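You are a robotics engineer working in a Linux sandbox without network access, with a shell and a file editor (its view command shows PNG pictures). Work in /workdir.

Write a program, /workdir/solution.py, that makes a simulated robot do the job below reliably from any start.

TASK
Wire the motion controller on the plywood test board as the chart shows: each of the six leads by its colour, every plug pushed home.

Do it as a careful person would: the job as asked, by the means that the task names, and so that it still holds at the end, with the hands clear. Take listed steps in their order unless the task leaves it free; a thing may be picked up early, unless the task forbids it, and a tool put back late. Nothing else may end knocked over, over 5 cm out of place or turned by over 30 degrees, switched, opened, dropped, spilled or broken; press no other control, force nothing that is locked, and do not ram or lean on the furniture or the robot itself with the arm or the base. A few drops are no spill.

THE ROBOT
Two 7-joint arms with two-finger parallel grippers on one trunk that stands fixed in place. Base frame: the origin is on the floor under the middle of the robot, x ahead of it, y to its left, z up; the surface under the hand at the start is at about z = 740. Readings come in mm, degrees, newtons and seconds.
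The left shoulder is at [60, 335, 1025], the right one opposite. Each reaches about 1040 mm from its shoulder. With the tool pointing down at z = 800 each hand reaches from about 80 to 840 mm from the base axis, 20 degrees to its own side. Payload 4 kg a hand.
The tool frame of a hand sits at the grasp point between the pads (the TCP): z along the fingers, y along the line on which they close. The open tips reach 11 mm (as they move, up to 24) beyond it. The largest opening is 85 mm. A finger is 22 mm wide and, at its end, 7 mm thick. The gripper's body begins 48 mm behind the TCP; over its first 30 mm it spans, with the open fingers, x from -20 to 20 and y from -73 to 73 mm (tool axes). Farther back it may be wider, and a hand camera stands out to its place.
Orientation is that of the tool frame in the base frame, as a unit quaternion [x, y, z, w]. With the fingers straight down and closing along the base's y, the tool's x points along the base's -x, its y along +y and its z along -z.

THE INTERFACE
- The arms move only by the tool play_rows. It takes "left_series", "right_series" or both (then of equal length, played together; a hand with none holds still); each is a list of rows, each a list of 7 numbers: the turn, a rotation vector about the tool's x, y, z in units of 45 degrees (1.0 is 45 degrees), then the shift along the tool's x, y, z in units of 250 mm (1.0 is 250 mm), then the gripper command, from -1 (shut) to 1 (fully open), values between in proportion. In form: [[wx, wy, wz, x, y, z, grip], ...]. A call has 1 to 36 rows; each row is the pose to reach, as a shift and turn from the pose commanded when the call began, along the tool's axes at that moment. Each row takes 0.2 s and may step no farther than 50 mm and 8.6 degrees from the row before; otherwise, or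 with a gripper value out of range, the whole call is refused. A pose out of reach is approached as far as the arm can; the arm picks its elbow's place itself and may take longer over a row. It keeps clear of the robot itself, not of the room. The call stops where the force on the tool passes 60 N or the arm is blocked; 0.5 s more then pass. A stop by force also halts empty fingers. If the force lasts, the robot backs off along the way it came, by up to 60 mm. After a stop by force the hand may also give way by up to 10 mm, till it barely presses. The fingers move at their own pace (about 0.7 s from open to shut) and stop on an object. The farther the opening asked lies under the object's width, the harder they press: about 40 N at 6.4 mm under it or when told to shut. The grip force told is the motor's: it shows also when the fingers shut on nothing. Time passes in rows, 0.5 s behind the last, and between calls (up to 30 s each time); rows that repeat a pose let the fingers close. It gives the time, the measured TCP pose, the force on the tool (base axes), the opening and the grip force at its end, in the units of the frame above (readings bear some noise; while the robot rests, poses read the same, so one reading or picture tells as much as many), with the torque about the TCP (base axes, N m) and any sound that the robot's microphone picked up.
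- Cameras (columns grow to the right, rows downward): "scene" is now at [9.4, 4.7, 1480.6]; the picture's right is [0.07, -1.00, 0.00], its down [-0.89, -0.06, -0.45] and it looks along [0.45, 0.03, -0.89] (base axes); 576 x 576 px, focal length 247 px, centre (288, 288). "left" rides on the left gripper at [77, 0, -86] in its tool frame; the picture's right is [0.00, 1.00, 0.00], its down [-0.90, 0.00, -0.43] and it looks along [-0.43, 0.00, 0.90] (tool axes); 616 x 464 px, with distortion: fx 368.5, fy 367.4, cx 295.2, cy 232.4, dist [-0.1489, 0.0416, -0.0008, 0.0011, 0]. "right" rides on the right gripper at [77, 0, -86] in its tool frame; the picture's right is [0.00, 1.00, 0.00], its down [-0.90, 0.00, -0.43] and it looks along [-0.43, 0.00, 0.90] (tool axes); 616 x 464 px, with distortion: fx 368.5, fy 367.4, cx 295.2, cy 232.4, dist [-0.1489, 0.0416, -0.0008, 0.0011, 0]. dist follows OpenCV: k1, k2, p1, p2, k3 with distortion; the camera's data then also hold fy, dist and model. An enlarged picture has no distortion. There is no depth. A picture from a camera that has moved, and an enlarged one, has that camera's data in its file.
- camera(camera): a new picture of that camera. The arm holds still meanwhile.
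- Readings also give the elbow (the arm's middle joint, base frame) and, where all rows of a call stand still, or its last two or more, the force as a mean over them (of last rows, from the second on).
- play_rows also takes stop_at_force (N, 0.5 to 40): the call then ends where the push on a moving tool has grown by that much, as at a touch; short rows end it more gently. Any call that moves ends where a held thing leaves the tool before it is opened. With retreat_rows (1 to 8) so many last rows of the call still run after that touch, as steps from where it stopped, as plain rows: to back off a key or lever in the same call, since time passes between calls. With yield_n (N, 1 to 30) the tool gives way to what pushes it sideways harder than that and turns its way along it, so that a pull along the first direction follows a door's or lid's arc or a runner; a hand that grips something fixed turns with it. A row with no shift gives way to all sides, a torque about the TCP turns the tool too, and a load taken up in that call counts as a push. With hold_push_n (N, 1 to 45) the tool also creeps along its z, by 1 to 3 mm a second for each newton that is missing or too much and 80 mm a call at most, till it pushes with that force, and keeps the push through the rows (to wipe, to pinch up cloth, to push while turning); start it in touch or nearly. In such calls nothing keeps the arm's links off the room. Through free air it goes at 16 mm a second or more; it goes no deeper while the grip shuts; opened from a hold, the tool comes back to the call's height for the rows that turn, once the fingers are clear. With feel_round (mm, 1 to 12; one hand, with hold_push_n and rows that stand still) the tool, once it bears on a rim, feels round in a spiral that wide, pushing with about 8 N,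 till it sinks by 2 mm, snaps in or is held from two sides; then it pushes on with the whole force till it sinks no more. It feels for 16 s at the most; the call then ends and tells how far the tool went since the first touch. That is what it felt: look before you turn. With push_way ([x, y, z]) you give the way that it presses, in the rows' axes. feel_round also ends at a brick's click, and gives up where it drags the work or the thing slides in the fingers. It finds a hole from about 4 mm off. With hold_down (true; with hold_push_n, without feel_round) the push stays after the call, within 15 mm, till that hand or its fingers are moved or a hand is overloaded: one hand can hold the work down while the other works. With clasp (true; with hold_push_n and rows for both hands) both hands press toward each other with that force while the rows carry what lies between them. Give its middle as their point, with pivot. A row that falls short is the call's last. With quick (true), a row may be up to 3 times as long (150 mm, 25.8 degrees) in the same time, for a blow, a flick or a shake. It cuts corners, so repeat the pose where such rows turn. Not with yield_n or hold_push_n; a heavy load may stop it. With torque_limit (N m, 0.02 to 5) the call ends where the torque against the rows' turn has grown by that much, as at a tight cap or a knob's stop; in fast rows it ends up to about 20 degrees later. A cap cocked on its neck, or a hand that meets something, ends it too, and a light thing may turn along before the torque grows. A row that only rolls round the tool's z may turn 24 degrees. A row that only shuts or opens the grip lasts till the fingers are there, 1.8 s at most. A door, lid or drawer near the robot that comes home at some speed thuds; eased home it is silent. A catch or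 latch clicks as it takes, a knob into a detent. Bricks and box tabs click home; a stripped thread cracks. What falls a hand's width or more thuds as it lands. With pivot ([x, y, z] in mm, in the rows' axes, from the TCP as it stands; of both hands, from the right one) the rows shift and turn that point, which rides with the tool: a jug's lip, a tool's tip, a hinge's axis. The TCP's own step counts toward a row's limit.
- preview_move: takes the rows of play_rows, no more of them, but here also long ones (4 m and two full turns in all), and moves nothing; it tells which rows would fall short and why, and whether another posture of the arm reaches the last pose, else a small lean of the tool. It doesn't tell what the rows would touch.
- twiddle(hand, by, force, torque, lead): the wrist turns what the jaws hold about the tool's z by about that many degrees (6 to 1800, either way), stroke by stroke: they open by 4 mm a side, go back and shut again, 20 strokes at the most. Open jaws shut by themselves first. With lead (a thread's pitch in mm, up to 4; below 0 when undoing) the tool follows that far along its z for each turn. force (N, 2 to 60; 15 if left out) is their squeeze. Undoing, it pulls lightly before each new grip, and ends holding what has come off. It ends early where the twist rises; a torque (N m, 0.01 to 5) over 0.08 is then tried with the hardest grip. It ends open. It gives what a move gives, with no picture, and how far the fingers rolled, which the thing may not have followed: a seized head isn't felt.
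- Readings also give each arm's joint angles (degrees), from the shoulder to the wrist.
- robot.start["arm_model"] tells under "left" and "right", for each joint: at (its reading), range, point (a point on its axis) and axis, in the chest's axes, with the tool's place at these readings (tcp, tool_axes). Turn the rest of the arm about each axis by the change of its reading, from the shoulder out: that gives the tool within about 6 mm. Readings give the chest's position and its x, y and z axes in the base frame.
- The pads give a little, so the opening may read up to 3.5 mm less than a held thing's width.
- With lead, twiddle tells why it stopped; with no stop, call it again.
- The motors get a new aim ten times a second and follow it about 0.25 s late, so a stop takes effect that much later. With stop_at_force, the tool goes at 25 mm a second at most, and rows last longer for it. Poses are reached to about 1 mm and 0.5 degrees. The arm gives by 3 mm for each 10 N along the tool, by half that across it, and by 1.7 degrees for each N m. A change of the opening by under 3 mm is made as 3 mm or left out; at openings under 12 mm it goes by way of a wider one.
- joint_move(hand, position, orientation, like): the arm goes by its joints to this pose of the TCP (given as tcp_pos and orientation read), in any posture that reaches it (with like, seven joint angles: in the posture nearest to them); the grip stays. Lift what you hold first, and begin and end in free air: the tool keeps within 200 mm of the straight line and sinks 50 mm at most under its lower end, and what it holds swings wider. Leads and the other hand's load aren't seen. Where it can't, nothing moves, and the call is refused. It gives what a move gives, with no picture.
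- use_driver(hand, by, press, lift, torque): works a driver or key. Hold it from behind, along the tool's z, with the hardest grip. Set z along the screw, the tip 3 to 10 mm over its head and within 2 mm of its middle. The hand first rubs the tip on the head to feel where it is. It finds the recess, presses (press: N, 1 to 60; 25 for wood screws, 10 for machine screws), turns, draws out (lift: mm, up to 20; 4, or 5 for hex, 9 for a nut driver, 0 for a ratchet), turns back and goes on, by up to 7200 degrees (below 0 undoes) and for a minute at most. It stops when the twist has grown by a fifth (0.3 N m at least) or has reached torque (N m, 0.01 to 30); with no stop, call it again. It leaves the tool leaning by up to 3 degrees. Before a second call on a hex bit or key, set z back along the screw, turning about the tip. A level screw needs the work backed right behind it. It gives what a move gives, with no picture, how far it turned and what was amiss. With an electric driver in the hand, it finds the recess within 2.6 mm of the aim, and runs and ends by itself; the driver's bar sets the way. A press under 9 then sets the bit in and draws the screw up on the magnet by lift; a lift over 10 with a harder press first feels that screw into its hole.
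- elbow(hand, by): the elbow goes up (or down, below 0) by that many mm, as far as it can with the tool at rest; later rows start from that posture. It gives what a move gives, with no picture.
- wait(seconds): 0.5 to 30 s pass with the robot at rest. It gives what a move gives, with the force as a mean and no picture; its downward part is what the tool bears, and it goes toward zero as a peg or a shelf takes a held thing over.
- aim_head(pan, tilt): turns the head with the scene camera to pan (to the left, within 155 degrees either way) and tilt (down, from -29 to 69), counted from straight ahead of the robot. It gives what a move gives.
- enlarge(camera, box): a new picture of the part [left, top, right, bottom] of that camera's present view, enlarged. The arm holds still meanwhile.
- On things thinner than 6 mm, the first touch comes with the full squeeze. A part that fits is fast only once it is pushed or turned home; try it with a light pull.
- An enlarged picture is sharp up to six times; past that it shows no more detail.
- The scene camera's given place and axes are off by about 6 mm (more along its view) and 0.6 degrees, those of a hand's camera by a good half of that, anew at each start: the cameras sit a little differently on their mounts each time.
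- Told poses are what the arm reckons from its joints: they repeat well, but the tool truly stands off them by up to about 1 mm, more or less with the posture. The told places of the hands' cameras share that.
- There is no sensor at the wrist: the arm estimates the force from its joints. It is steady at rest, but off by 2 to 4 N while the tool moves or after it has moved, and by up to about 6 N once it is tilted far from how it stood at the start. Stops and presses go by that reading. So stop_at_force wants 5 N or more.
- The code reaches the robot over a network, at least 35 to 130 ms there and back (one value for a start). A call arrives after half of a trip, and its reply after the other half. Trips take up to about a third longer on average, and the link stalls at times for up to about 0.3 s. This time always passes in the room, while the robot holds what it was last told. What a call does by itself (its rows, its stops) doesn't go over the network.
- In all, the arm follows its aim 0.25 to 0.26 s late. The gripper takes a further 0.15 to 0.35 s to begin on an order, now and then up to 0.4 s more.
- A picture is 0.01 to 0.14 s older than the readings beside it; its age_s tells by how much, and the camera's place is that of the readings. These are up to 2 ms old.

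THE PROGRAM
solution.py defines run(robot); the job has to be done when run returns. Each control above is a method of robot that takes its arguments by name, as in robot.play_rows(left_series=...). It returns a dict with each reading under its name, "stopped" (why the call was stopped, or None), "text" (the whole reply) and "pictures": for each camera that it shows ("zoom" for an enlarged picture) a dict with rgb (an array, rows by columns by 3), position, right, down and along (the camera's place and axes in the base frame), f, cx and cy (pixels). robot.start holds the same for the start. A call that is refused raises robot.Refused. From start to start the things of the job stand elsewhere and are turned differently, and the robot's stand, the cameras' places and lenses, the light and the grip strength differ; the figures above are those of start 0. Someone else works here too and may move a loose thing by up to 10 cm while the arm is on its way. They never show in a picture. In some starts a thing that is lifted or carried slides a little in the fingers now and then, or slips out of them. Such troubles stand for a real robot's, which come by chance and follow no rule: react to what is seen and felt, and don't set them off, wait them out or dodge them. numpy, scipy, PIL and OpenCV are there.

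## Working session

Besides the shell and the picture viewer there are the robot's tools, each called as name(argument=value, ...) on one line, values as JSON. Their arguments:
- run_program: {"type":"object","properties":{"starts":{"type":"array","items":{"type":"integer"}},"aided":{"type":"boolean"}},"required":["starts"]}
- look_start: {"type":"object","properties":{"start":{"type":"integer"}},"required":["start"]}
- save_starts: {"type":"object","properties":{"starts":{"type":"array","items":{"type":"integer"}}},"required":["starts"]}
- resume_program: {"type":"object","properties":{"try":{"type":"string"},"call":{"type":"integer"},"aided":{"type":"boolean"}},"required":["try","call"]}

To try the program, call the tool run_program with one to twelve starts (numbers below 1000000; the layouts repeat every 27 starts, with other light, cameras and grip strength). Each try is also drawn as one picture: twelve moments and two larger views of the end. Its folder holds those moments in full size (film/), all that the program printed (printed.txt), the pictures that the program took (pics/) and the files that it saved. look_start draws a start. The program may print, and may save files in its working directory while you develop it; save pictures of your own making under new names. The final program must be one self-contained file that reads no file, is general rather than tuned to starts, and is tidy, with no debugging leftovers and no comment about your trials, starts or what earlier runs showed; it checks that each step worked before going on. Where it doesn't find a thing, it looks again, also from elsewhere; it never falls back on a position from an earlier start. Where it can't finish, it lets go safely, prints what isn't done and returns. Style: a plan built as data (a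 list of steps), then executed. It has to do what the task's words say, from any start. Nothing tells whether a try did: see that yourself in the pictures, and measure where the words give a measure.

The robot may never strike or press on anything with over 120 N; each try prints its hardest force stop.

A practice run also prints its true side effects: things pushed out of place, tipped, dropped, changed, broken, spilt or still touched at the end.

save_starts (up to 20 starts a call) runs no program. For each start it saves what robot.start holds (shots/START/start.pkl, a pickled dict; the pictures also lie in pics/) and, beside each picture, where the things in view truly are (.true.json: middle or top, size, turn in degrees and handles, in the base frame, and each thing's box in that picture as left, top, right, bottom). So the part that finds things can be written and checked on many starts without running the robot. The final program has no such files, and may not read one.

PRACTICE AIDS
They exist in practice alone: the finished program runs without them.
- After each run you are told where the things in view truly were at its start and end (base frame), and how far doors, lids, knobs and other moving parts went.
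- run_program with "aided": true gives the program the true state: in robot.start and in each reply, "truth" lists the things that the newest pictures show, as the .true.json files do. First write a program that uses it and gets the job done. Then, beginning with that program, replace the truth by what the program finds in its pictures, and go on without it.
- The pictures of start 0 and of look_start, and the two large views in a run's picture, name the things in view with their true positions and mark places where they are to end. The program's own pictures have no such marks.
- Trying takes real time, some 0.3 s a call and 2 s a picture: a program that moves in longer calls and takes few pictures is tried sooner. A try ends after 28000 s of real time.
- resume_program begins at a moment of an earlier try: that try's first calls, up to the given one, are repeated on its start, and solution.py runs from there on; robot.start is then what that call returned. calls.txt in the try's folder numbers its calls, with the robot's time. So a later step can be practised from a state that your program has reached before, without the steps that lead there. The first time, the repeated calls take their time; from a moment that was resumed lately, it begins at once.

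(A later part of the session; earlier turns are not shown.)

View /workdir/out/a.png

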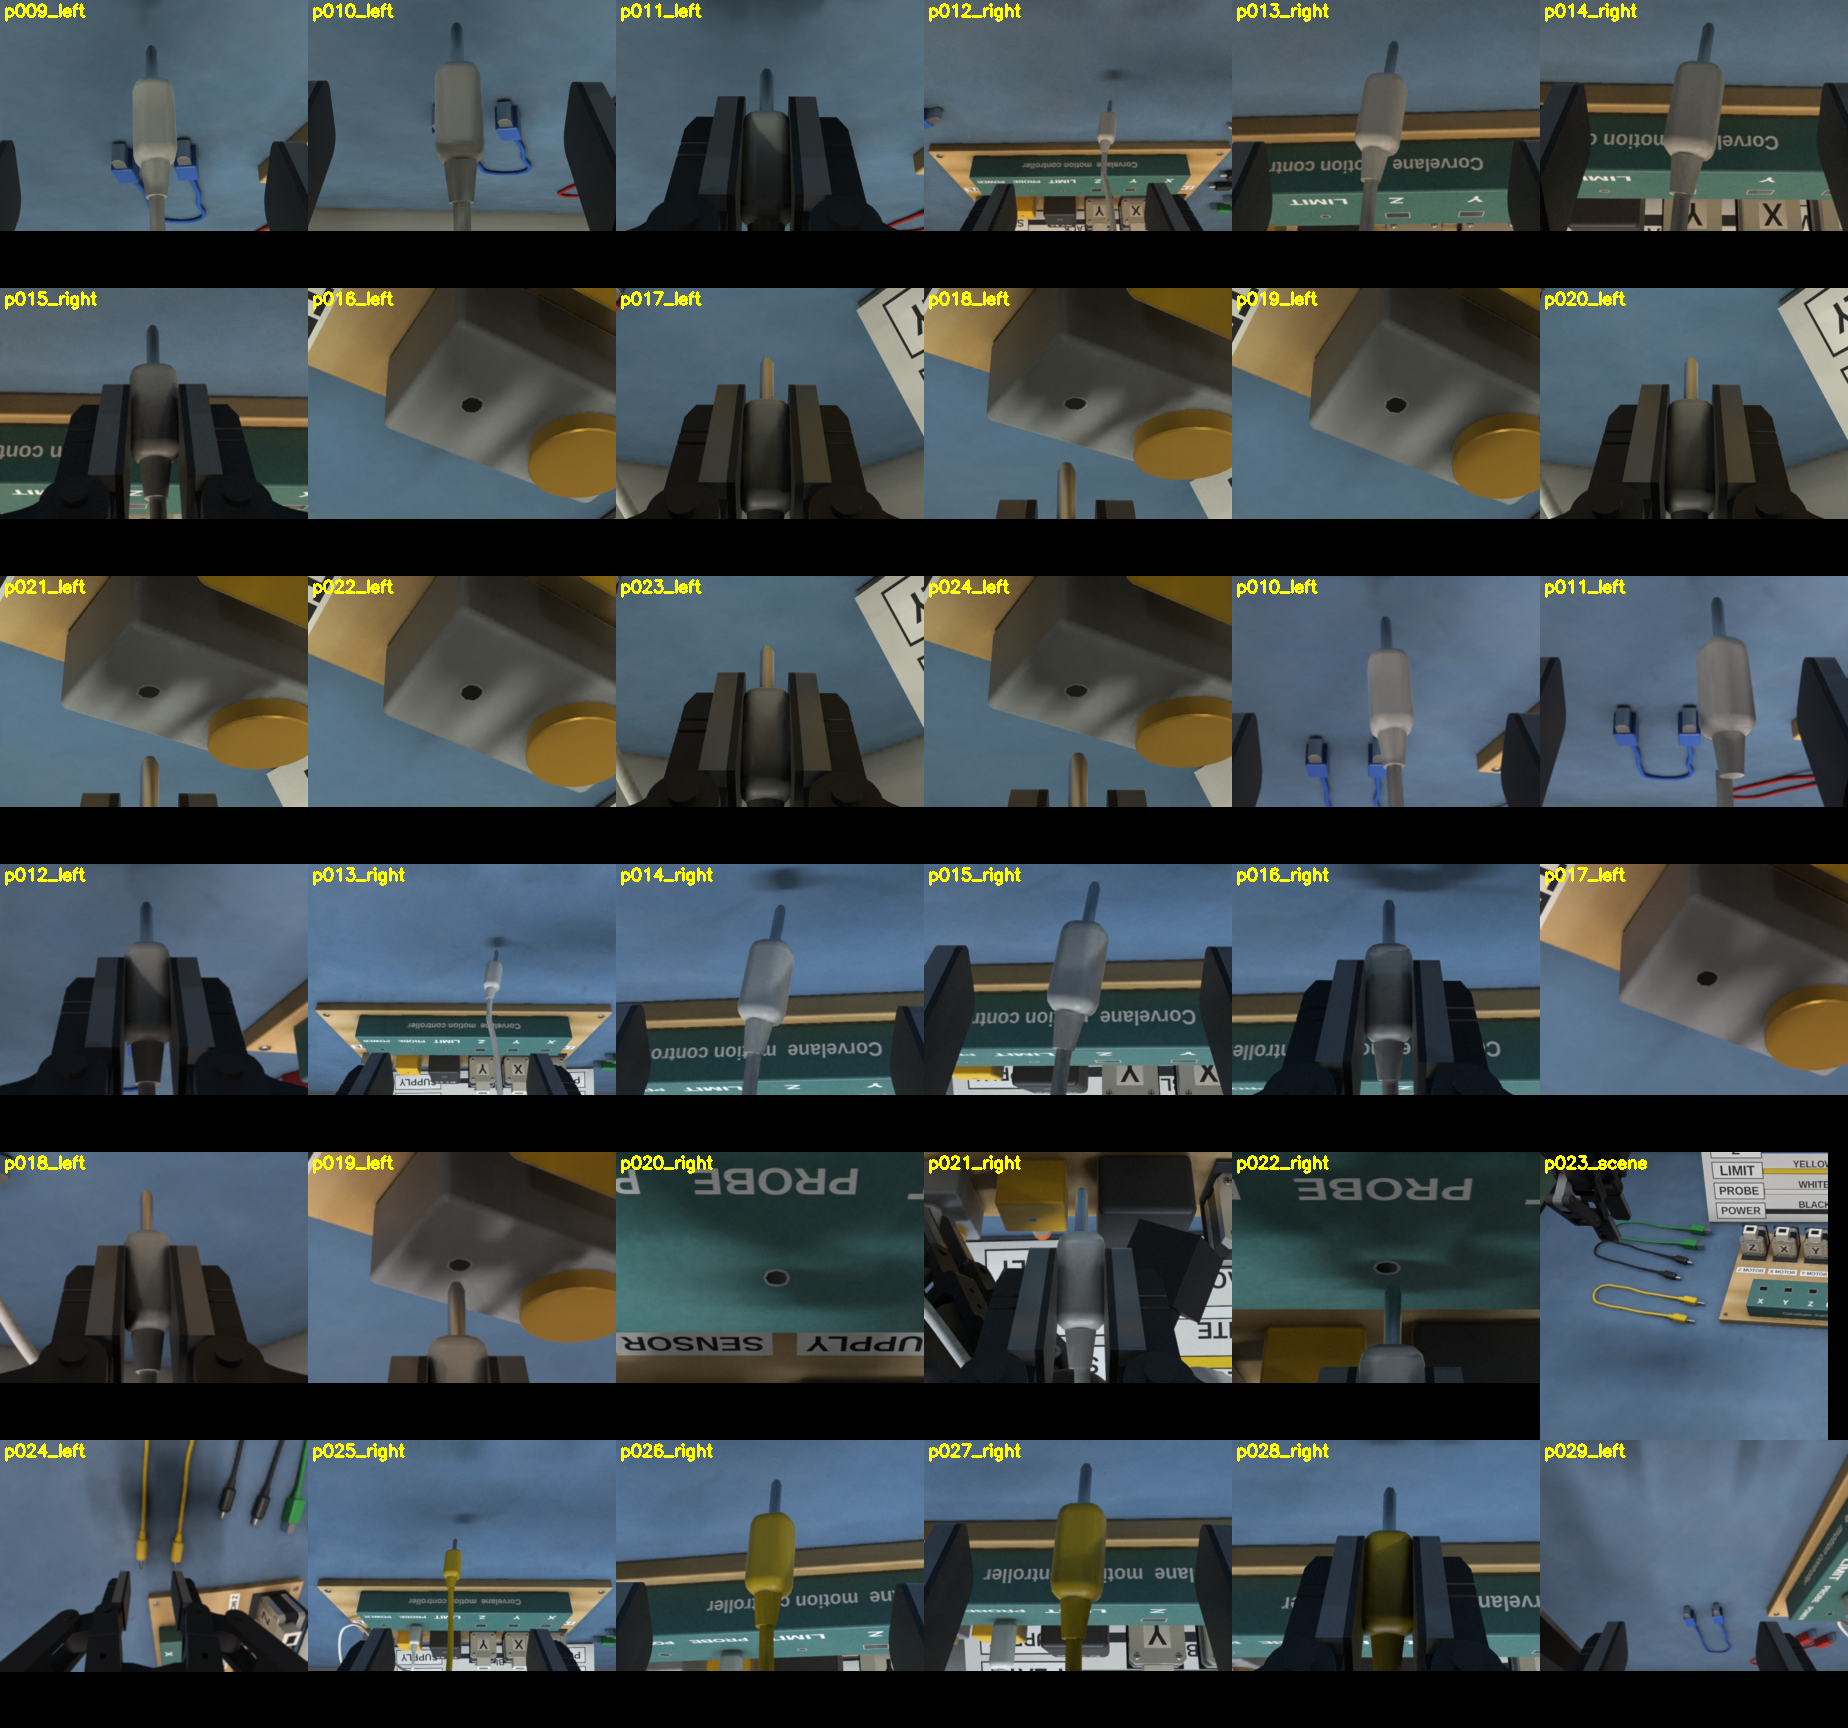

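View /workdir/runs/013_start12/film.png

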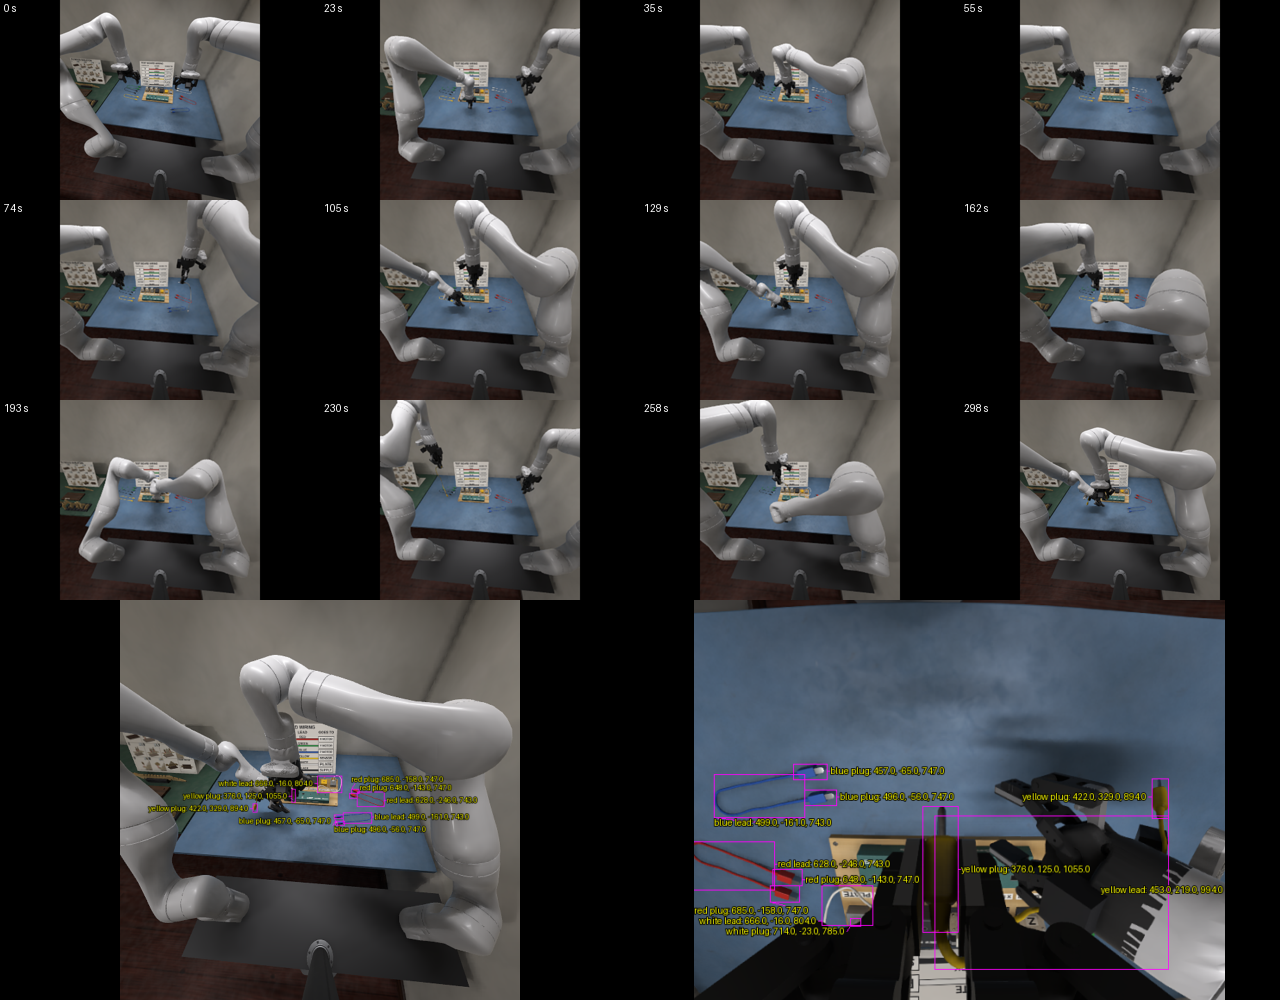

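```bash
cd /workdir && ls && wc -l src/* dev/* && cat src/a_base.py src/b_motion.py
```

```text
dev
out
pics
runs
shots
solution.py
src
start0
    63 src/a_base.py
   242 src/b_motion.py
   148 src/c_picture.py
   210 src/d_things.py
   391 src/e_job.py
    57 dev/ba.py
     2 dev/build.sh
    13 dev/common.py
    73 dev/debug.py
    31 dev/e1.py
    38 dev/e2.py
    28 dev/e3.py
    22 dev/e4.py
    17 dev/e5.py
    23 dev/e6.py
    31 dev/e7.py
    51 dev/e8.py
    60 dev/e9.py
    33 dev/kin.py
     3 dev/lg.sh
    68 dev/lib0.py
    14 dev/mont.py
    12 dev/pk.py
    12 dev/sheet.py
    63 dev/sim1.py
    19 dev/sim2.py
    26 dev/t1.py
    26 dev/t2.py
    20 dev/t3.py
    34 dev/t4.py
    25 dev/t5.py
    63 dev/util.py
    18 dev/v1.py
    21 dev/v2.py
    21 dev/v3.py
    13 dev/v4.py
    28 dev/v5.py
    10 dev/v6.py
    14 dev/v7.py
    14 dev/v8.py
  2057 total
"""Wire the motion controller on the test board as its chart shows.

A lead is lifted by one plug so that the other hangs straight down.  Each hand
then takes one hanging plug in a grasp fit for pushing, and both plugs are
steered into their sockets by the hand cameras and pushed until they snap home.
Lengths are in mm, angles in degrees, forces in newtons.
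"""
import math
from collections import namedtuple
from dataclasses import dataclass

import cv2
import numpy as np
from scipy.spatial.transform import Rotation

AHEAD, LEFT, UP = np.eye(3)


class Setback(Exception):
    """A step did not have the effect that it should have."""


# ---------------------------------------------------------------- geometry

def unit(v):
    return np.asarray(v, float) / np.linalg.norm(v)


def level(v):
    """The horizontal direction of a vector."""
    return unit([v[0], v[1], 0.0])


def turn(vector):
    """The rotation matrix of a rotation vector in degrees."""
    return Rotation.from_rotvec(vector, degrees=True).as_matrix()


def turn_vector(matrix):
    return Rotation.from_matrix(matrix).as_rotvec(degrees=True)


def leaning(side, angle=0.0):
    """Tool axes with the camera on the given side and the wrist leant toward it."""
    side, a = level(side), math.radians(angle)
    x = side * math.cos(a) - UP * math.sin(a)
    z = -side * math.sin(a) - UP * math.cos(a)
    return np.column_stack([x, np.cross(z, x), z])


def tilt_and_yaw(axes):
    """Split tool axes into a yaw about the vertical and the tilt that follows it."""
    hinge = np.cross(-UP, axes[:, 2])
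    size = np.linalg.norm(hinge)
    tilt = hinge / max(size, 1e-9) * math.degrees(math.atan2(size, -axes[2, 2]))
    x = turn(-tilt) @ axes[:, 0]
    return tilt, math.degrees(math.atan2(x[1], x[0]))


def from_tilt_and_yaw(tilt, yaw):
    return turn(tilt) @ turn(UP * yaw) @ leaning(AHEAD)


# ---------------------------------------------------------------- the arms

WRIST_BACK = 310.0          # from the TCP back to the wrist joint
WRIST_REACH = 715.0         # usable distance from the shoulder to the wrist
OPEN, SHUT = 85.0, 0.0
ROWS_PER_CALL = 36
DEGREES_PER_ROW = 8.0
ROWS_PER_SWING = 6          # the period of a hanging lead


class Chain:
    """The joint model of one arm."""

    def __init__(self, start, hand):
        model = start['arm_model'][hand]
        chest = np.array(start['chest axes'], float).T
        origin = np.array(start['chest position'], float)
        self.at = np.array(model['at'], float)
        self.low, self.high = np.array(model['range'], float).T
        self.points = np.array(model['point']) @ chest.T + origin
        self.axes = np.array([unit(a) for a in model['axis']]) @ chest.T
        self.tcp = chest @ model['tcp'] + origin
        self.tool = Rotation.from_matrix(chest @ np.array(model['tool_axes']).T).as_matrix()
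        self.shoulder = self.points[1]

    def forward(self, angles):
        """The TCP, the tool axes, and the joints' points and axes."""
        spin, shift, points, axes = np.eye(3), np.zeros(3), [], []
        for own, point, axis in zip(turn(self.axes * (angles - self.at)[:, None]), self.points, self.axes):
            points.append(spin @ point + shift)
            axes.append(spin @ axis)
            shift = shift + spin @ (point - own @ point)
            spin = spin @ own
        return spin @ self.tcp + shift, spin @ self.tool, np.array(points), np.array(axes)

    def inverse(self, place, axes, angles):
        """The posture nearest to the given one that has this pose, or None."""
        for _ in range(40):
            tcp, tool, points, hinges = self.forward(angles)
            error = np.r_[(place - tcp) / 200, np.radians(turn_vector(axes @ tool.T))]
            if np.linalg.norm(error) < 2e-3:
                return angles if np.all((self.low < angles) & (angles < self.high)) else None
            jacobian = np.vstack([np.cross(hinges, tcp - points).T / 200, hinges.T])
            step = np.degrees(jacobian.T @ np.linalg.solve(jacobian @ jacobian.T + 2e-3 * np.eye(6), error))
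            angles = angles + step * min(1.0, 20 / np.abs(step).max())
        return None

    def elbow_up(self, place, axes):
        """The posture for this pose with the elbow on top and no joint flipped, or None."""
        to_wrist = place - WRIST_BACK * axes[:, 2] - self.shoulder
        bearing = math.degrees(math.atan2(to_wrist[1], to_wrist[0])) * np.sign(self.axes[0, 2])
        found = [self.inverse(place, axes, np.array([bearing, 30, 0, 85, 0, 65, roll], float))
                 for roll in (-120, 0, 120)]
        found = [q for q in found if q is not None and q[5] > 0]
        return max(found, key=lambda q: self.forward(q)[2][3, 2]) if found else None

    def strain(self, poses, angles):
        """How awkward it is to follow the poses from this posture; infinite if it cannot be done."""
        side, cost = np.sign(self.shoulder[1]), 0.0
        for place, axes in poses:
            following = self.inverse(place, axes, angles)
            if following is None:
                return math.inf
            points = self.forward(following)[2]
            room = np.minimum(following - self.low, self.high - following)
            elbow_out = side * points[3, 1] - max(side * self.shoulder[1], side * points[5, 1])
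            cost += (1 + (np.abs(following - angles).max() / 10) ** 2 + np.maximum(0, 12 - room).sum()
                     + max(0.0, elbow_out - 40) + 10 * (following[5] < 5))
            angles = following
        return cost


class Arm:
    """One arm, with the pose that it was last told to have."""

    def __init__(self, cell, hand):
        self.cell, self.hand = cell, hand
        self.chain = Chain(cell.robot.start, hand)
        self.outward = LEFT * np.sign(self.chain.shoulder[1])
        self.side = LEFT if hand == 'left' else -AHEAD          # to which it leans when it pushes a plug
        self.opening = min(self.width, OPEN)
        self.camera_shift = np.zeros(3)
        self.held = None
        self.take_measured_pose()

    def reading(self, name):
        return np.array(self.cell.readings[f'{self.hand}_{name}'], float)

    @property
    def width(self):
        return float(self.reading('grip_width'))

    @property
    def measured(self):
        return self.reading('tcp_pos'), Rotation.from_quat(self.reading('orientation')).as_matrix()

    @property
    def plug(self):
        """The pose of the plug that it holds."""
        place, axes = self.measured
        return Pose(place + axes @ self.held.plug.place, axes @ self.held.plug.axes)

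    def take_measured_pose(self):
        self.place, self.axes = self.measured

    def within_reach(self, place, axes):
        """The axes, leant toward the shoulder as far as it takes to reach the place."""
        hinge = np.cross(level(place - self.chain.shoulder), UP)
        for angle in range(0, 80, 2):
            leant = turn(hinge * angle) @ axes
            if np.linalg.norm(place - WRIST_BACK * leant[:, 2] - self.chain.shoulder) <= WRIST_REACH:
                return leant
        raise Setback(f'the {self.hand} hand cannot reach {np.round(place)}')

    def routes(self, place, axes, step, rows):
        """Straight ways to a pose: yawing either way round, leant throughout or upright in between.

        With a lead in hand, the speed rises and falls over one period of its swing, which leaves it still.
        """
        ramp = ROWS_PER_SWING if self.held else 1
        (tilt0, yaw0), (tilt1, yaw1) = tilt_and_yaw(self.axes), tilt_and_yaw(axes)
        short = (yaw1 - yaw0 + 180) % 360 - 180
        for yaw in (short, short - math.copysign(360, short)):
            first, last = np.r_[tilt0, yaw0], np.r_[tilt1, yaw0 + yaw]
            for corners in ([first, last], [first, first * [0, 0, 0, 1], last * [0, 0, 0, 1], last]):
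                corners = np.array(corners)
                marks = np.r_[0, np.cumsum(np.linalg.norm(np.diff(corners, axis=0), axis=1) + 1e-6)]
                count = math.ceil(max(1, rows - ramp + 1, marks[-1] / DEGREES_PER_ROW,
                                      np.linalg.norm(place - self.place) / step))
                shares = np.cumsum(np.convolve(np.ones(count), np.ones(ramp))) / (count * ramp)
                angles = np.column_stack([np.interp(shares * marks[-1], marks, c) for c in corners.T])
                yield [(self.place + (place - self.place) * s, from_tilt_and_yaw(a[:3], a[3]))
                       for s, a in zip(shares, angles)]

    def route(self, place, axes, step, rows=1):
        """The easiest straight way to a pose, or None if the joints allow none."""
        angles, best, least = self.reading('joint angles'), None, math.inf
        for poses in self.routes(place, axes, step, rows):
            cost = self.chain.strain(poses, angles)
            if cost < least:
                best, least = poses, cost
            if least < 3 * len(poses):
                break
        return best

    def rows(self, poses):
        return [[*(turn_vector(self.axes.T @ axes) / 45).tolist(), *(self.axes.T @ (place - self.place) / 250).tolist(),
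                 2 * self.opening / OPEN - 1] for place, axes in poses]

    def move(self, place=None, axes=None, step=40.0, **options):
        place = self.place if place is None else place
        return self.cell.move({self: (place, self.axes if axes is None else axes)}, step, **options)

    def grip(self, opening):
        self.opening = opening
        return self.cell.play({self: [(self.place, self.axes)] * 2})

    def swing_to(self, place, axes):
        """Go to a pose by the joints, ending with the elbow on top."""
        posture = self.chain.elbow_up(place, axes)
        if posture is None:
            raise Setback(f'the {self.hand} arm has no posture for {np.round(place)}')
        self.cell.call('joint_move', hand=self.hand, position=place.tolist(),
                       orientation=Rotation.from_matrix(axes).as_quat().tolist(), like=posture.tolist())
        self.take_measured_pose()

    def look(self, at=None, field=None):
        """A picture from this hand, or an enlarged one that shows `field` mm around a point."""
        return self.cell.look(self.hand, at, field, self.measured[1] @ self.camera_shift)


class Cell:
    """The robot: its two arms, its cameras and its latest readings."""

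    def __init__(self, robot):
        self.robot, self.readings = robot, robot.start
        self.left, self.right = self.arms = Arm(self, 'left'), Arm(self, 'right')
        self.table_colour = {}

    def other(self, arm):
        return self.right if arm is self.left else self.left

    def call(self, tool, **arguments):
        try:
            self.readings = getattr(self.robot, tool)(**arguments)
        except self.robot.Refused as refusal:
            raise Setback(f'{tool} was refused: {refusal}') from None
        return self.readings

    def play(self, series, **options):
        """Play equally long lists of poses, one for each arm that moves, till they end or are stopped."""
        length = len(next(iter(series.values())))
        size = math.ceil(length / math.ceil(length / ROWS_PER_CALL))
        for first in range(0, length, size):
            part = {arm: poses[first:first + size] for arm, poses in series.items()}
            reply = self.call('play_rows', **{f'{arm.hand}_series': arm.rows(p) for arm, p in part.items()}, **options)
            for arm, poses in part.items():
                arm.place, arm.axes = poses[-1]
                place, axes = arm.measured
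                if (reply['stopped'] or np.linalg.norm(place - arm.place) > 3
                        or np.linalg.norm(turn_vector(axes @ arm.axes.T)) > 2):
                    arm.take_measured_pose()
            if reply['stopped']:
                break
        return reply

    def move(self, goals, step=40.0, **options):
        """Move one arm or both in straight lines; only a stop that was asked for is in order."""
        series = {arm: arm.route(*goal, step) for arm, goal in goals.items()}
        if all(series.values()):
            rows = max(map(len, series.values()))
            series = {arm: poses if len(poses) == rows else arm.route(*goals[arm], step, rows)
                      for arm, poses in series.items()}
        if not all(series.values()):
            raise Setback('the joints allow no straight way')
        reply = self.play(series, **options)
        if reply['stopped'] and 'stop_at_force' not in options:
            raise Setback(reply['stopped'])
        return reply

    def look(self, camera, at=None, field=None, shift=np.zeros(3)):
        if at is None:
            return Picture(self.robot.camera(camera=camera)['pictures'][camera], shift, self.table_colour.get(camera))
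        view = self.view(camera, shift)
        size = np.array(view.size, float)
        half = size / 2 * np.clip(field * view.scale(at) / size[1], 1 / 6, 1)
        middle = np.clip(view.project(at), half, size - half)
        reply = self.robot.enlarge(camera=camera, box=np.r_[middle - half, middle + half].tolist())
        return Picture(reply['pictures']['zoom'], shift, self.table_colour.get(camera))

    def view(self, camera, shift):
        """Where a camera now is, reckoned from its first picture without taking another."""
        if camera == 'scene':
            return self.overview
        start, (place, axes) = self.robot.start, getattr(self, camera).measured
        moved = axes @ Rotation.from_quat(start[camera + '_orientation']).as_matrix().T
        data = dict(start['pictures'][camera])
        data['position'] = place + moved @ (np.array(data['position']) - start[camera + '_tcp_pos'])
        data.update({name: moved @ data[name] for name in ('right', 'down', 'along')})
        return Picture(data, shift)
```

```bash
cd /workdir && cat src/c_picture.py src/d_things.py
```

```text
# ---------------------------------------------------------------- pictures

# Tints are log(R/G) and log(B/G) less those of the table, which cancels shadows and colour casts.
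TINTS = {'table': (0.0, 0.0), 'neutral': (0.21, -0.21), 'plywood': (0.33, -0.5), 'teal': (-0.18, -0.24),
         'red': (1.3, -0.35), 'green': (-0.42, -0.66), 'blue': (-0.28, 0.4), 'yellow': (0.41, -1.2)}


class Picture:
    """A camera's picture together with the camera's place."""

    def __init__(self, data, shift=np.zeros(3), table_colour=None):
        self.rgb = cv2.GaussianBlur(np.asarray(data['rgb'], np.float32), (0, 0), 0.8)
        self.size = self.rgb.shape[1::-1]
        self.place = np.array(data['position'], float) + shift
        self.axes = np.column_stack([data['right'], data['down'], data['along']]).astype(float)
        self.focal = np.array([data['f'], data.get('fy', data['f'])], float)
        self.centre = np.array([data['cx'], data['cy']], float)
        self.lens = np.array(data.get('dist', np.zeros(5)), float)
        self.table_colour = table_colour

    def scale(self, points):
        """Pixels per mm at the depth of the points."""
        return self.focal[0] / np.maximum((points - self.place) @ self.axes[:, 2], 1.0)

    def project(self, points):
        seen = (points - self.place) @ self.axes
        flat = seen[..., :2] / np.maximum(seen[..., 2:], 1.0)
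        r2 = np.minimum((flat ** 2).sum(-1, keepdims=True), 2.0)
        return flat * (1 + self.lens[0] * r2 + self.lens[1] * r2 ** 2) * self.focal + self.centre

    def shows(self, points, margin=3):
        pixels = self.project(points)
        return np.all((pixels > margin) & (pixels < np.array(self.size) - 1 - margin), axis=-1)

    def sample(self, image, points):
        """The values that an image of this view has at a two-dimensional array of points."""
        pixels = self.project(points).astype(np.float32)
        return cv2.remap(image, pixels, None, cv2.INTER_LINEAR, borderMode=cv2.BORDER_REPLICATE)

    def colour_at(self, points):
        """The typical log colour at the points, taken from the bluer half of them."""
        colours = np.log(self.sample(self.rgb, points)[self.shows(points)] + 3)
        blueness = colours[:, 2] - colours[:, 0]
        return np.median(colours[blueness >= np.percentile(blueness, 30)], axis=0)

    def darkness(self):
        return -np.log(self.rgb.mean(2) + 5) / 0.6

    def likeness(self, colour):
        """For each pixel, from 0 to 1, how surely it has the named colour."""
        logs = np.log(cv2.GaussianBlur(self.rgb, (0, 0), 0.8) + 3) - self.table_colour
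        tint = logs[..., [0, 2]] - logs[..., [1]]
        own = np.array(TINTS.get(colour, TINTS['neutral']))
        rather = {name: ((tint - other) @ (own - other) / np.sum((own - other) ** 2) - 0.3) / 0.4
                  for name, other in TINTS.items() if np.any(other != own)}
        if colour in ('white', 'black'):
            table = self.likeness('table') + 1e-4
            bright = logs.mean(2) - cv2.blur(logs.mean(2) * table, (61, 61)) / cv2.blur(table, (61, 61))
            rather['opposite'] = 1 + (bright if colour == 'white' else -bright) / 0.3
            if colour == 'black':
                rather['table'] = np.maximum(rather['table'], (-bright - 0.25) / 0.25)
        return np.clip(np.min(list(rather.values()), axis=0), 0, 1).astype(np.float32)


# A shape is known by its outline in a view: points on it, their outward directions and their tangents.
Outline = namedtuple('Outline', 'points outward along')
Pose = namedtuple('Pose', 'place axes')


def joined(outlines):
    return Outline(*map(np.vstack, zip(*outlines)))


def rigid(own):
    """The outline, for any view and pose, of a shape whose edges are fixed in it."""
    return lambda picture, pose: Outline(pose.place + own.points @ pose.axes.T, own.outward @ pose.axes.T,
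                                         own.along @ pose.axes.T)


def straight_edge(start, end, outward, spacing=1.5):
    count = max(1, round(np.linalg.norm(end - start) / spacing))
    points = start + (end - start) * ((np.arange(count) + 0.5) / count)[:, None]
    return Outline(points, np.tile(unit(outward), (count, 1)), np.tile(unit(end - start), (count, 1)))


def grid(*spans):
    """All combinations of offsets, each given as (reach, step)."""
    steps = [np.arange(-round(reach / step), round(reach / step) + 1) * step for reach, step in spans]
    return np.stack(np.meshgrid(*steps, indexing='ij'), -1).reshape(-1, len(spans))


def contrast(picture, like, outline, shifts, inside=1.5, outside=1.5):
    """For each shift of an outline, how much more `like` there is just inside it than just outside."""
    scores = []
    for some in np.array_split(shifts, 1 + len(shifts) // 4000):
        points = outline.points + some[:, None]
        step = (picture.sample(like, points - inside * outline.outward)
                - picture.sample(like, points + outside * outline.outward))
        scores.append(np.clip(step, -1, 1).mean(1))
    return np.concatenate(scores)


def find_edges(picture, like, outline, reach):
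    """Where the picture's edge lies outward of each outline point, and how clear that edge is."""
    pixel = 1 / np.median(picture.scale(outline.points))
    step = pixel / 2
    gate = round(max(0.3, 1.5 * pixel) / step)
    offsets = np.arange(-round(reach / step) - gate - 2, round(reach / step) + gate + 3) * step
    points = outline.points[:, None] + offsets[:, None] * outline.outward[:, None]
    colours, likes = picture.sample(picture.rgb, points), picture.sample(like, points)
    slope = np.linalg.norm(np.gradient(colours, axis=1), axis=2)[:, gate:-gate]
    clear = np.clip(likes[:, :-2 * gate] - likes[:, 2 * gate:], 0, 1)
    rows, best = np.arange(len(slope)), 1 + (np.sqrt(slope) * clear)[:, 1:-1].argmax(1)
    for _ in range(2):
        best = np.clip(best - 1 + np.argmax([slope[rows, best + k] for k in (-1, 0, 1)], axis=0), 1, slope.shape[1] - 2)
    before, top, after = (slope[rows, best + k] for k in (-1, 0, 1))
    between = np.clip((after - before) / np.maximum(2 * (2 * top - before - after), 1e-6), -0.5, 0.5)
    return offsets[gate + best] + between * step, clear[rows, best] * picture.shows(outline.points), pixel


def fit_outline(views, outline_of, pose, leeway, reaches=(2.5, 1.5, 0.8, 0.5)):
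    """Move a pose till the shape's outline lies on the edges of the views.

    `leeway` is how far the pose may be off along and about its own axes.
    Returns the pose and the share of the outline that has found an edge.
    """
    first, stiffness = pose, np.diag(1 / np.r_[leeway[:3], np.radians(leeway[3:])] ** 2)
    for reach in reaches:
        rows, gaps, clear, noise = [], [], [], []
        for picture, like in views:
            outline = outline_of(picture, pose)
            offset, clarity, pixel = find_edges(picture, like, outline, reach)
            normal = np.cross(outline.points - picture.place, outline.along)
            normal /= np.linalg.norm(normal, axis=1, keepdims=True)
            rows.append(np.hstack([normal @ first.axes, np.cross(outline.points - pose.place, normal) @ first.axes]))
            gaps.append(offset * (normal * outline.outward).sum(1))
            clear.append(np.clip((clarity - 0.15) / 0.35, 0, 1))
            noise.append(np.full(len(offset), max(0.1, 0.7 * pixel)))
        rows, gaps, clear, noise = np.vstack(rows), *map(np.concatenate, (gaps, clear, noise))
        moved = np.r_[(pose.place - first.place) @ first.axes, np.radians(turn_vector(first.axes.T @ pose.axes))]
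        change = np.zeros(6)
        for tolerance in (reach, reach / 2, reach / 4, reach / 6, reach / 8):
            weight = clear / (1 + ((gaps - rows @ change) / np.maximum(noise, tolerance)) ** 2) ** 2 / (2 * noise) ** 2
            change = np.linalg.solve((rows.T * weight) @ rows + stiffness, (rows.T * weight) @ gaps - stiffness @ moved)
        pose = Pose(pose.place + first.axes @ change[:3], turn(first.axes @ np.degrees(change[3:])) @ pose.axes)
    return pose, float(np.mean((clear > 0.3) & (np.abs(gaps - rows @ change) < 2.5 * noise)))


# ---------------------------------------------------------------- the things and how they are found

# A plug's pose lies in the front face of its body: x across its width, y across its height, z along its nose.
PlugKind = namedtuple('PlugKind', 'width height rounding nose hole')
BLOCK = PlugKind(width=14.0, height=15.0, rounding=1.2, nose=13.0, hole=(9.1, 13.1))
JACK = PlugKind(width=12.4, height=13.2, rounding=3.5, nose=14.0, hole=(4.5,))
BARREL = PlugKind(width=12.4, height=13.2, rounding=3.5, nose=10.0, hole=(6.6,))
BODY_LENGTH, SLEEVE_LENGTH = 26.0, 9.0

# The board's pose lies in the middle of the controller's row of sockets.
SOCKETS = {'X': (0, 105, 0), 'Y': (0, 63, 0), 'Z': (0, 21, 0),
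           'LIMIT': (0, -21, 0), 'PROBE': (0, -63, 0), 'POWER': (0, -105, 0),
           'Z MOTOR': (110, 146, 30), 'X MOTOR': (110, 88, 30), 'Y MOTOR': (110, 30, 30),
           'SUPPLY': (104, -32, 6), 'SENSOR': (108, -92, -2), 'PLATE': (104, -148, -8)}
BOARD_HEIGHT = 42.0         # of the controller's top over the table
BOARD_MIDDLE, BOARD_HALF_SIZE = np.array([60, 0]), np.array([105, 178])

# The chart, in the order in which the left hand always leans over sockets that are still empty.
Lead = namedtuple('Lead', 'colour kind controller device')
CHART = [Lead('white', JACK, 'PROBE', 'PLATE'),
         Lead('yellow', JACK, 'LIMIT', 'SENSOR'),
         Lead('black', BARREL, 'POWER', 'SUPPLY'),
         Lead('green', BLOCK, 'Y', 'Y MOTOR'),
         Lead('red', BLOCK, 'X', 'X MOTOR'),
         Lead('blue', BLOCK, 'Z', 'Z MOTOR')]

FINGER_TIP, FINGER_HALF_WIDTH = 23.6, 11.0


def plug_outline(kind):
    """The outline of a plug's body and of the sleeve behind it."""
    half = np.array([kind.width, kind.height, BODY_LENGTH]) / 2 - kind.rounding
    core = grid(*[(1, 1)] * 3)
    core = core[np.all(core != 0, axis=1)] * half - [0, 0, BODY_LENGTH / 2]

    def outline(picture, pose):
        corners = pose.place + core @ pose.axes.T
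        middle, nose = corners.mean(0), pose.axes[:, 2]
        ring = cv2.convexHull(picture.project(corners).astype(np.float32), returnPoints=False)[:, 0]
        edges = []
        for start, end in zip(corners[ring], corners[np.roll(ring, -1)]):
            outward = unit(np.cross(start - picture.place, end - start))
            outward *= np.sign(outward @ (start - middle))
            edges.append(straight_edge(start + kind.rounding * outward, end + kind.rounding * outward, outward))
        body = joined(edges)
        side = unit(np.cross(middle - picture.place, nose))
        backward = np.cross(unit(middle - picture.place), side)
        bare = (np.abs((body.points - middle) @ side) > 4.8) | (body.outward @ backward < 0.3)
        end = pose.place - nose * (BODY_LENGTH + SLEEVE_LENGTH)
        sleeve = [straight_edge(end + s * 3.0, end + s * 3.5 + nose * 4.5, s) for s in (side, -side)]
        return joined([Outline(*(part[bare] for part in body)), *sleeve])
    return outline


def socket_outline(sockets):
    """The outline of the holes of sockets, each given as its place in the pose's axes and its size."""
    parts = []
    for place, hole in sockets:
        if len(hole) == 2:
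            for out, along in ((AHEAD, LEFT), (-AHEAD, LEFT), (LEFT, AHEAD), (-LEFT, AHEAD)):
                middle, half = place + out * np.r_[hole, 0] / 2, along * (np.r_[hole, 0] / 2 - 0.6)
                parts.append(straight_edge(middle - half, middle + half, out))
        else:
            out = turn(np.arange(0, 360, 15)[:, None] * UP) @ AHEAD
            parts.append(Outline(place + out * hole[0] / 2, out, np.cross(UP, out)))
    return rigid(joined(parts))


def finger_outline(opening):
    """The outline of the fingertips as their own hand's camera sees them."""
    x, tip, parts = FINGER_HALF_WIDTH, FINGER_TIP, []
    for s in (-1, 1):
        inner = s * (opening / 2 + 0.3)
        for start, end, out in (((x - 0.6, inner + s, tip - 2.2), (x - 0.6, inner + 7 * s, tip - 2.2), (0.87, 0, 0.5)),
                                ((x - 5, inner, tip), (5 - x, inner, tip), (0, -s, 0)),
                                ((-x, inner, tip - 5), (-x, inner, tip - 25), (0, -s, 0))):
            parts.append(straight_edge(np.array(start), np.array(end), out, 0.5 if out[0] else 1.0))
    return rigid(joined(parts))


def fit_fingers(picture, tool, opening):
    """The pose at which a hand's camera sees its own fingertips, and how well they fit."""
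    like, outline = picture.darkness() + 0.8 * picture.likeness('neutral'), finger_outline(opening)
    shifts = grid((10, 1), (9, 0.75), (16, 1.5)) @ tool.axes.T
    best = shifts[contrast(picture, like, outline(picture, tool), shifts, 0.8, 0.8).argmax()]
    return fit_outline([(picture, like)], outline, Pose(tool.place + best, tool.axes), [20] * 3 + [0.01] * 3,
                       (1.2, 1.0, 0.8, 0.5))


def spot_board(picture, table_z):
    """The board's rough pose from the teal controller with plywood around it, and how sure that is."""
    x, y = np.meshgrid(np.arange(300, 900, 2.0), np.arange(-400, 500, 2.0), indexing='ij')
    points = np.dstack([x, y, np.full_like(x, table_z + BOARD_HEIGHT)])
    teal, wood = np.zeros((2, 81, 181), np.float32)
    teal[25:56, 30:151] = 1
    wood[57:66, 15:166] = wood[20:56, 12:26] = wood[20:56, 155:169] = 1
    score = sum(cv2.filter2D(picture.sample(picture.likeness(colour), points), -1, mask / mask.sum())
                for colour, mask in (('teal', teal), ('plywood', wood))) / 2
    return Pose(points.reshape(-1, 3)[score.argmax()], np.eye(3)), float(score.max())


def fit_board(pictures, board):
    """The board's pose from the holes of all its sockets, and how well they fit."""
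    outline = socket_outline([(np.array(SOCKETS[name], float), lead.kind.hole)
                              for lead in CHART for name in (lead.controller, lead.device)])
    views = [(picture, picture.darkness()) for picture in pictures]
    for span, yaws in (((30, 2.0), (0,)), ((4, 1.0), np.arange(-3, 3.1, 0.75))):
        shifts, trials = grid(span, span, (6, 3)), []
        for yaw in yaws:
            axes = turn(UP * yaw) @ board.axes
            few = Outline(*(part[::3] for part in outline(None, Pose(board.place, axes))))
            score = sum(contrast(picture, like, few, shifts, 2.0, span[1]) for picture, like in views)
            trials.append((score.max(), Pose(board.place + shifts[score.argmax()], axes)))
        board = max(trials, key=lambda trial: trial[0])[1]
    return fit_outline(views, outline, board, [10, 10, 10, 0.01, 0.01, 3], (2.0, 1.5, 1.0, 1.0))


def fit_socket(pictures, socket, hole):
    """A socket's pose from close pictures, near where it is expected, and how well it fits."""
    outline, trials = socket_outline([(np.zeros(3), hole)]), []
    shifts = grid((9, 0.4), (9, 0.4), (4 * (len(pictures) > 1), 1))
    for sign in (1, -1):                      # a hole is dark unless it mirrors a lamp
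        views = [(picture, sign * picture.darkness()) for picture in pictures]
        score = sum(contrast(picture, cv2.GaussianBlur(like, (0, 0), 0.2 * picture.scale(socket.place)),
                             outline(picture, socket), shifts, 0.8, 0.35) for picture, like in views)
        trials.append((score.max() * (1 if sign > 0 else 0.6), views, shifts[score.argmax()]))
    _, views, shift = max(trials, key=lambda trial: trial[0])
    leeway = [5, 5, 3 if len(pictures) > 1 else 0.01, 0.01, 0.01, 0.5]
    return fit_outline(views, outline, Pose(socket.place + shift, socket.axes), leeway, (0.8, 0.5, 0.4))


def lying(centre, yaw):
    """The pose of a plug that lies with its body's centre at a place."""
    nose = turn(UP * yaw) @ AHEAD
    return Pose(centre + nose * BODY_LENGTH / 2, np.column_stack([np.cross(UP, nose), UP, nose]))


def upright(front, side):
    """The pose of a plug with its nose down and its x toward a side."""
    return Pose(front, leaning(side))


def centre_of(plug):
    return plug.place - plug.axes[:, 2] * BODY_LENGTH / 2


def spot_plugs(picture, lead, table_z, allowed):
    """The plugs of a lead that lie on the table where `allowed` holds, with their scores, best first."""
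    like, table = picture.likeness(lead.colour), picture.likeness('table')
    x, y = np.meshgrid(np.arange(150, 1100, 1.5), np.arange(-750, 850, 1.5), indexing='ij')
    points = np.dstack([x, y, np.full_like(x, table_z + lead.kind.height / 2)])
    flat = picture.sample(like, points) * picture.shows(points) * allowed(points)
    near = cv2.dilate(flat, np.ones((7, 7)))
    blob = cv2.GaussianBlur(flat, (0, 0), 3) - cv2.blur(flat, (31, 31))
    blob *= cv2.blur(picture.sample(table, points), (31, 31)) > 0.3
    outline, shifts, found = plug_outline(lead.kind), grid((7.5, 1.5), (7.5, 1.5), (0, 1)), []
    for _ in range(8):
        row, column = np.unravel_index(blob.argmax(), blob.shape)
        if blob[row, column] < 0.25:
            break
        cv2.circle(blob, (int(column), int(row)), 8, 0, -1)
        trials = []
        for yaw in range(0, 360, 12):
            pose = lying(points[row, column], yaw)
            score = contrast(picture, like, outline(picture, pose), shifts, 2.0, 2.0)
            place = pose.place + shifts[score.argmax()]
            probes = (place + np.outer([-42, -48, -54, 22, 28, 34], pose.axes[:, 2]) - points[0, 0])[:, :2] / 1.5
            cord = near[tuple(np.clip(np.round(probes), 0, np.array(near.shape) - 1).astype(int).T)]
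            trials.append((score.max() + 0.15 * (cord[:3].mean() - cord[3:].mean() - 1), Pose(place, pose.axes)))
        score, pose = max(trials, key=lambda trial: trial[0])
        inside = centre_of(pose) + grid((3, 1.5), (0, 1), (9, 1.5)) @ pose.axes.T
        found.append((score * min(1.0, picture.sample(like, inside[None]).mean() / 0.8), pose))
    kept = []
    for score, pose in sorted(found, key=lambda trial: -trial[0]):
        if score > 0.6 and all(np.linalg.norm(centre_of(pose) - centre_of(other)) > 11 for _, other in kept):
            kept.append((score, pose))
    return kept[:2]


def fit_plug(pictures, colour, kind, expected, spans, leeway, rolls=(0,)):
    """A plug's pose near an expected one, and how well it fits.

    `spans` are the (reach, step) of the search across the last view and along it.
    """
    views = [(picture, picture.likeness(colour)) for picture in pictures]
    (picture, like), outline = views[-1], plug_outline(kind)
    along = unit(centre_of(expected) - picture.place)
    across = unit(np.cross(picture.axes[:, 1], along))
    frame = np.column_stack([across, np.cross(along, across), along])

    def searched(pose, across_span, along_span):
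        shifts, gap = grid(across_span, across_span, along_span) @ frame.T, max(1.0, across_span[1])
        score = contrast(picture, like, outline(picture, pose), shifts, gap, gap)
        return Pose(pose.place + shifts[score.argmax()], pose.axes)

    rough, fits = searched(expected, *spans), []
    for roll in rolls:
        pose = searched(Pose(rough.place, turn(rough.axes[:, 2] * roll) @ rough.axes), (3, 0.75), (15, 3))
        fits.append(fit_outline(views, outline, pose, leeway, (3, 3, 2, 1.2, 0.8, 0.5)))
    return max(fits, key=lambda fit: fit[1])


def nose_is_broad(picture, plug):
    """Whether a block plug's nose shows its broad side (12 mm) along the plug's y, and not its narrow one (8 mm)."""
    across = np.arange(-8, 8.01, 0.25)
    points = (plug.place + across[:, None] * plug.axes[:, 1] + np.arange(3, 7.1, 0.5)[:, None, None] * plug.axes[:, 2]
              + 4 * plug.axes[:, 0])
    slope = np.linalg.norm(np.gradient(np.log(picture.sample(picture.rgb, points) + 5).mean(0), axis=0), axis=1)
    broad, narrow = (sum(slope[np.abs(across - s * half) < 0.8].max() for s in (-1, 1)) for half in (6, 4))
    return broad > narrow
```

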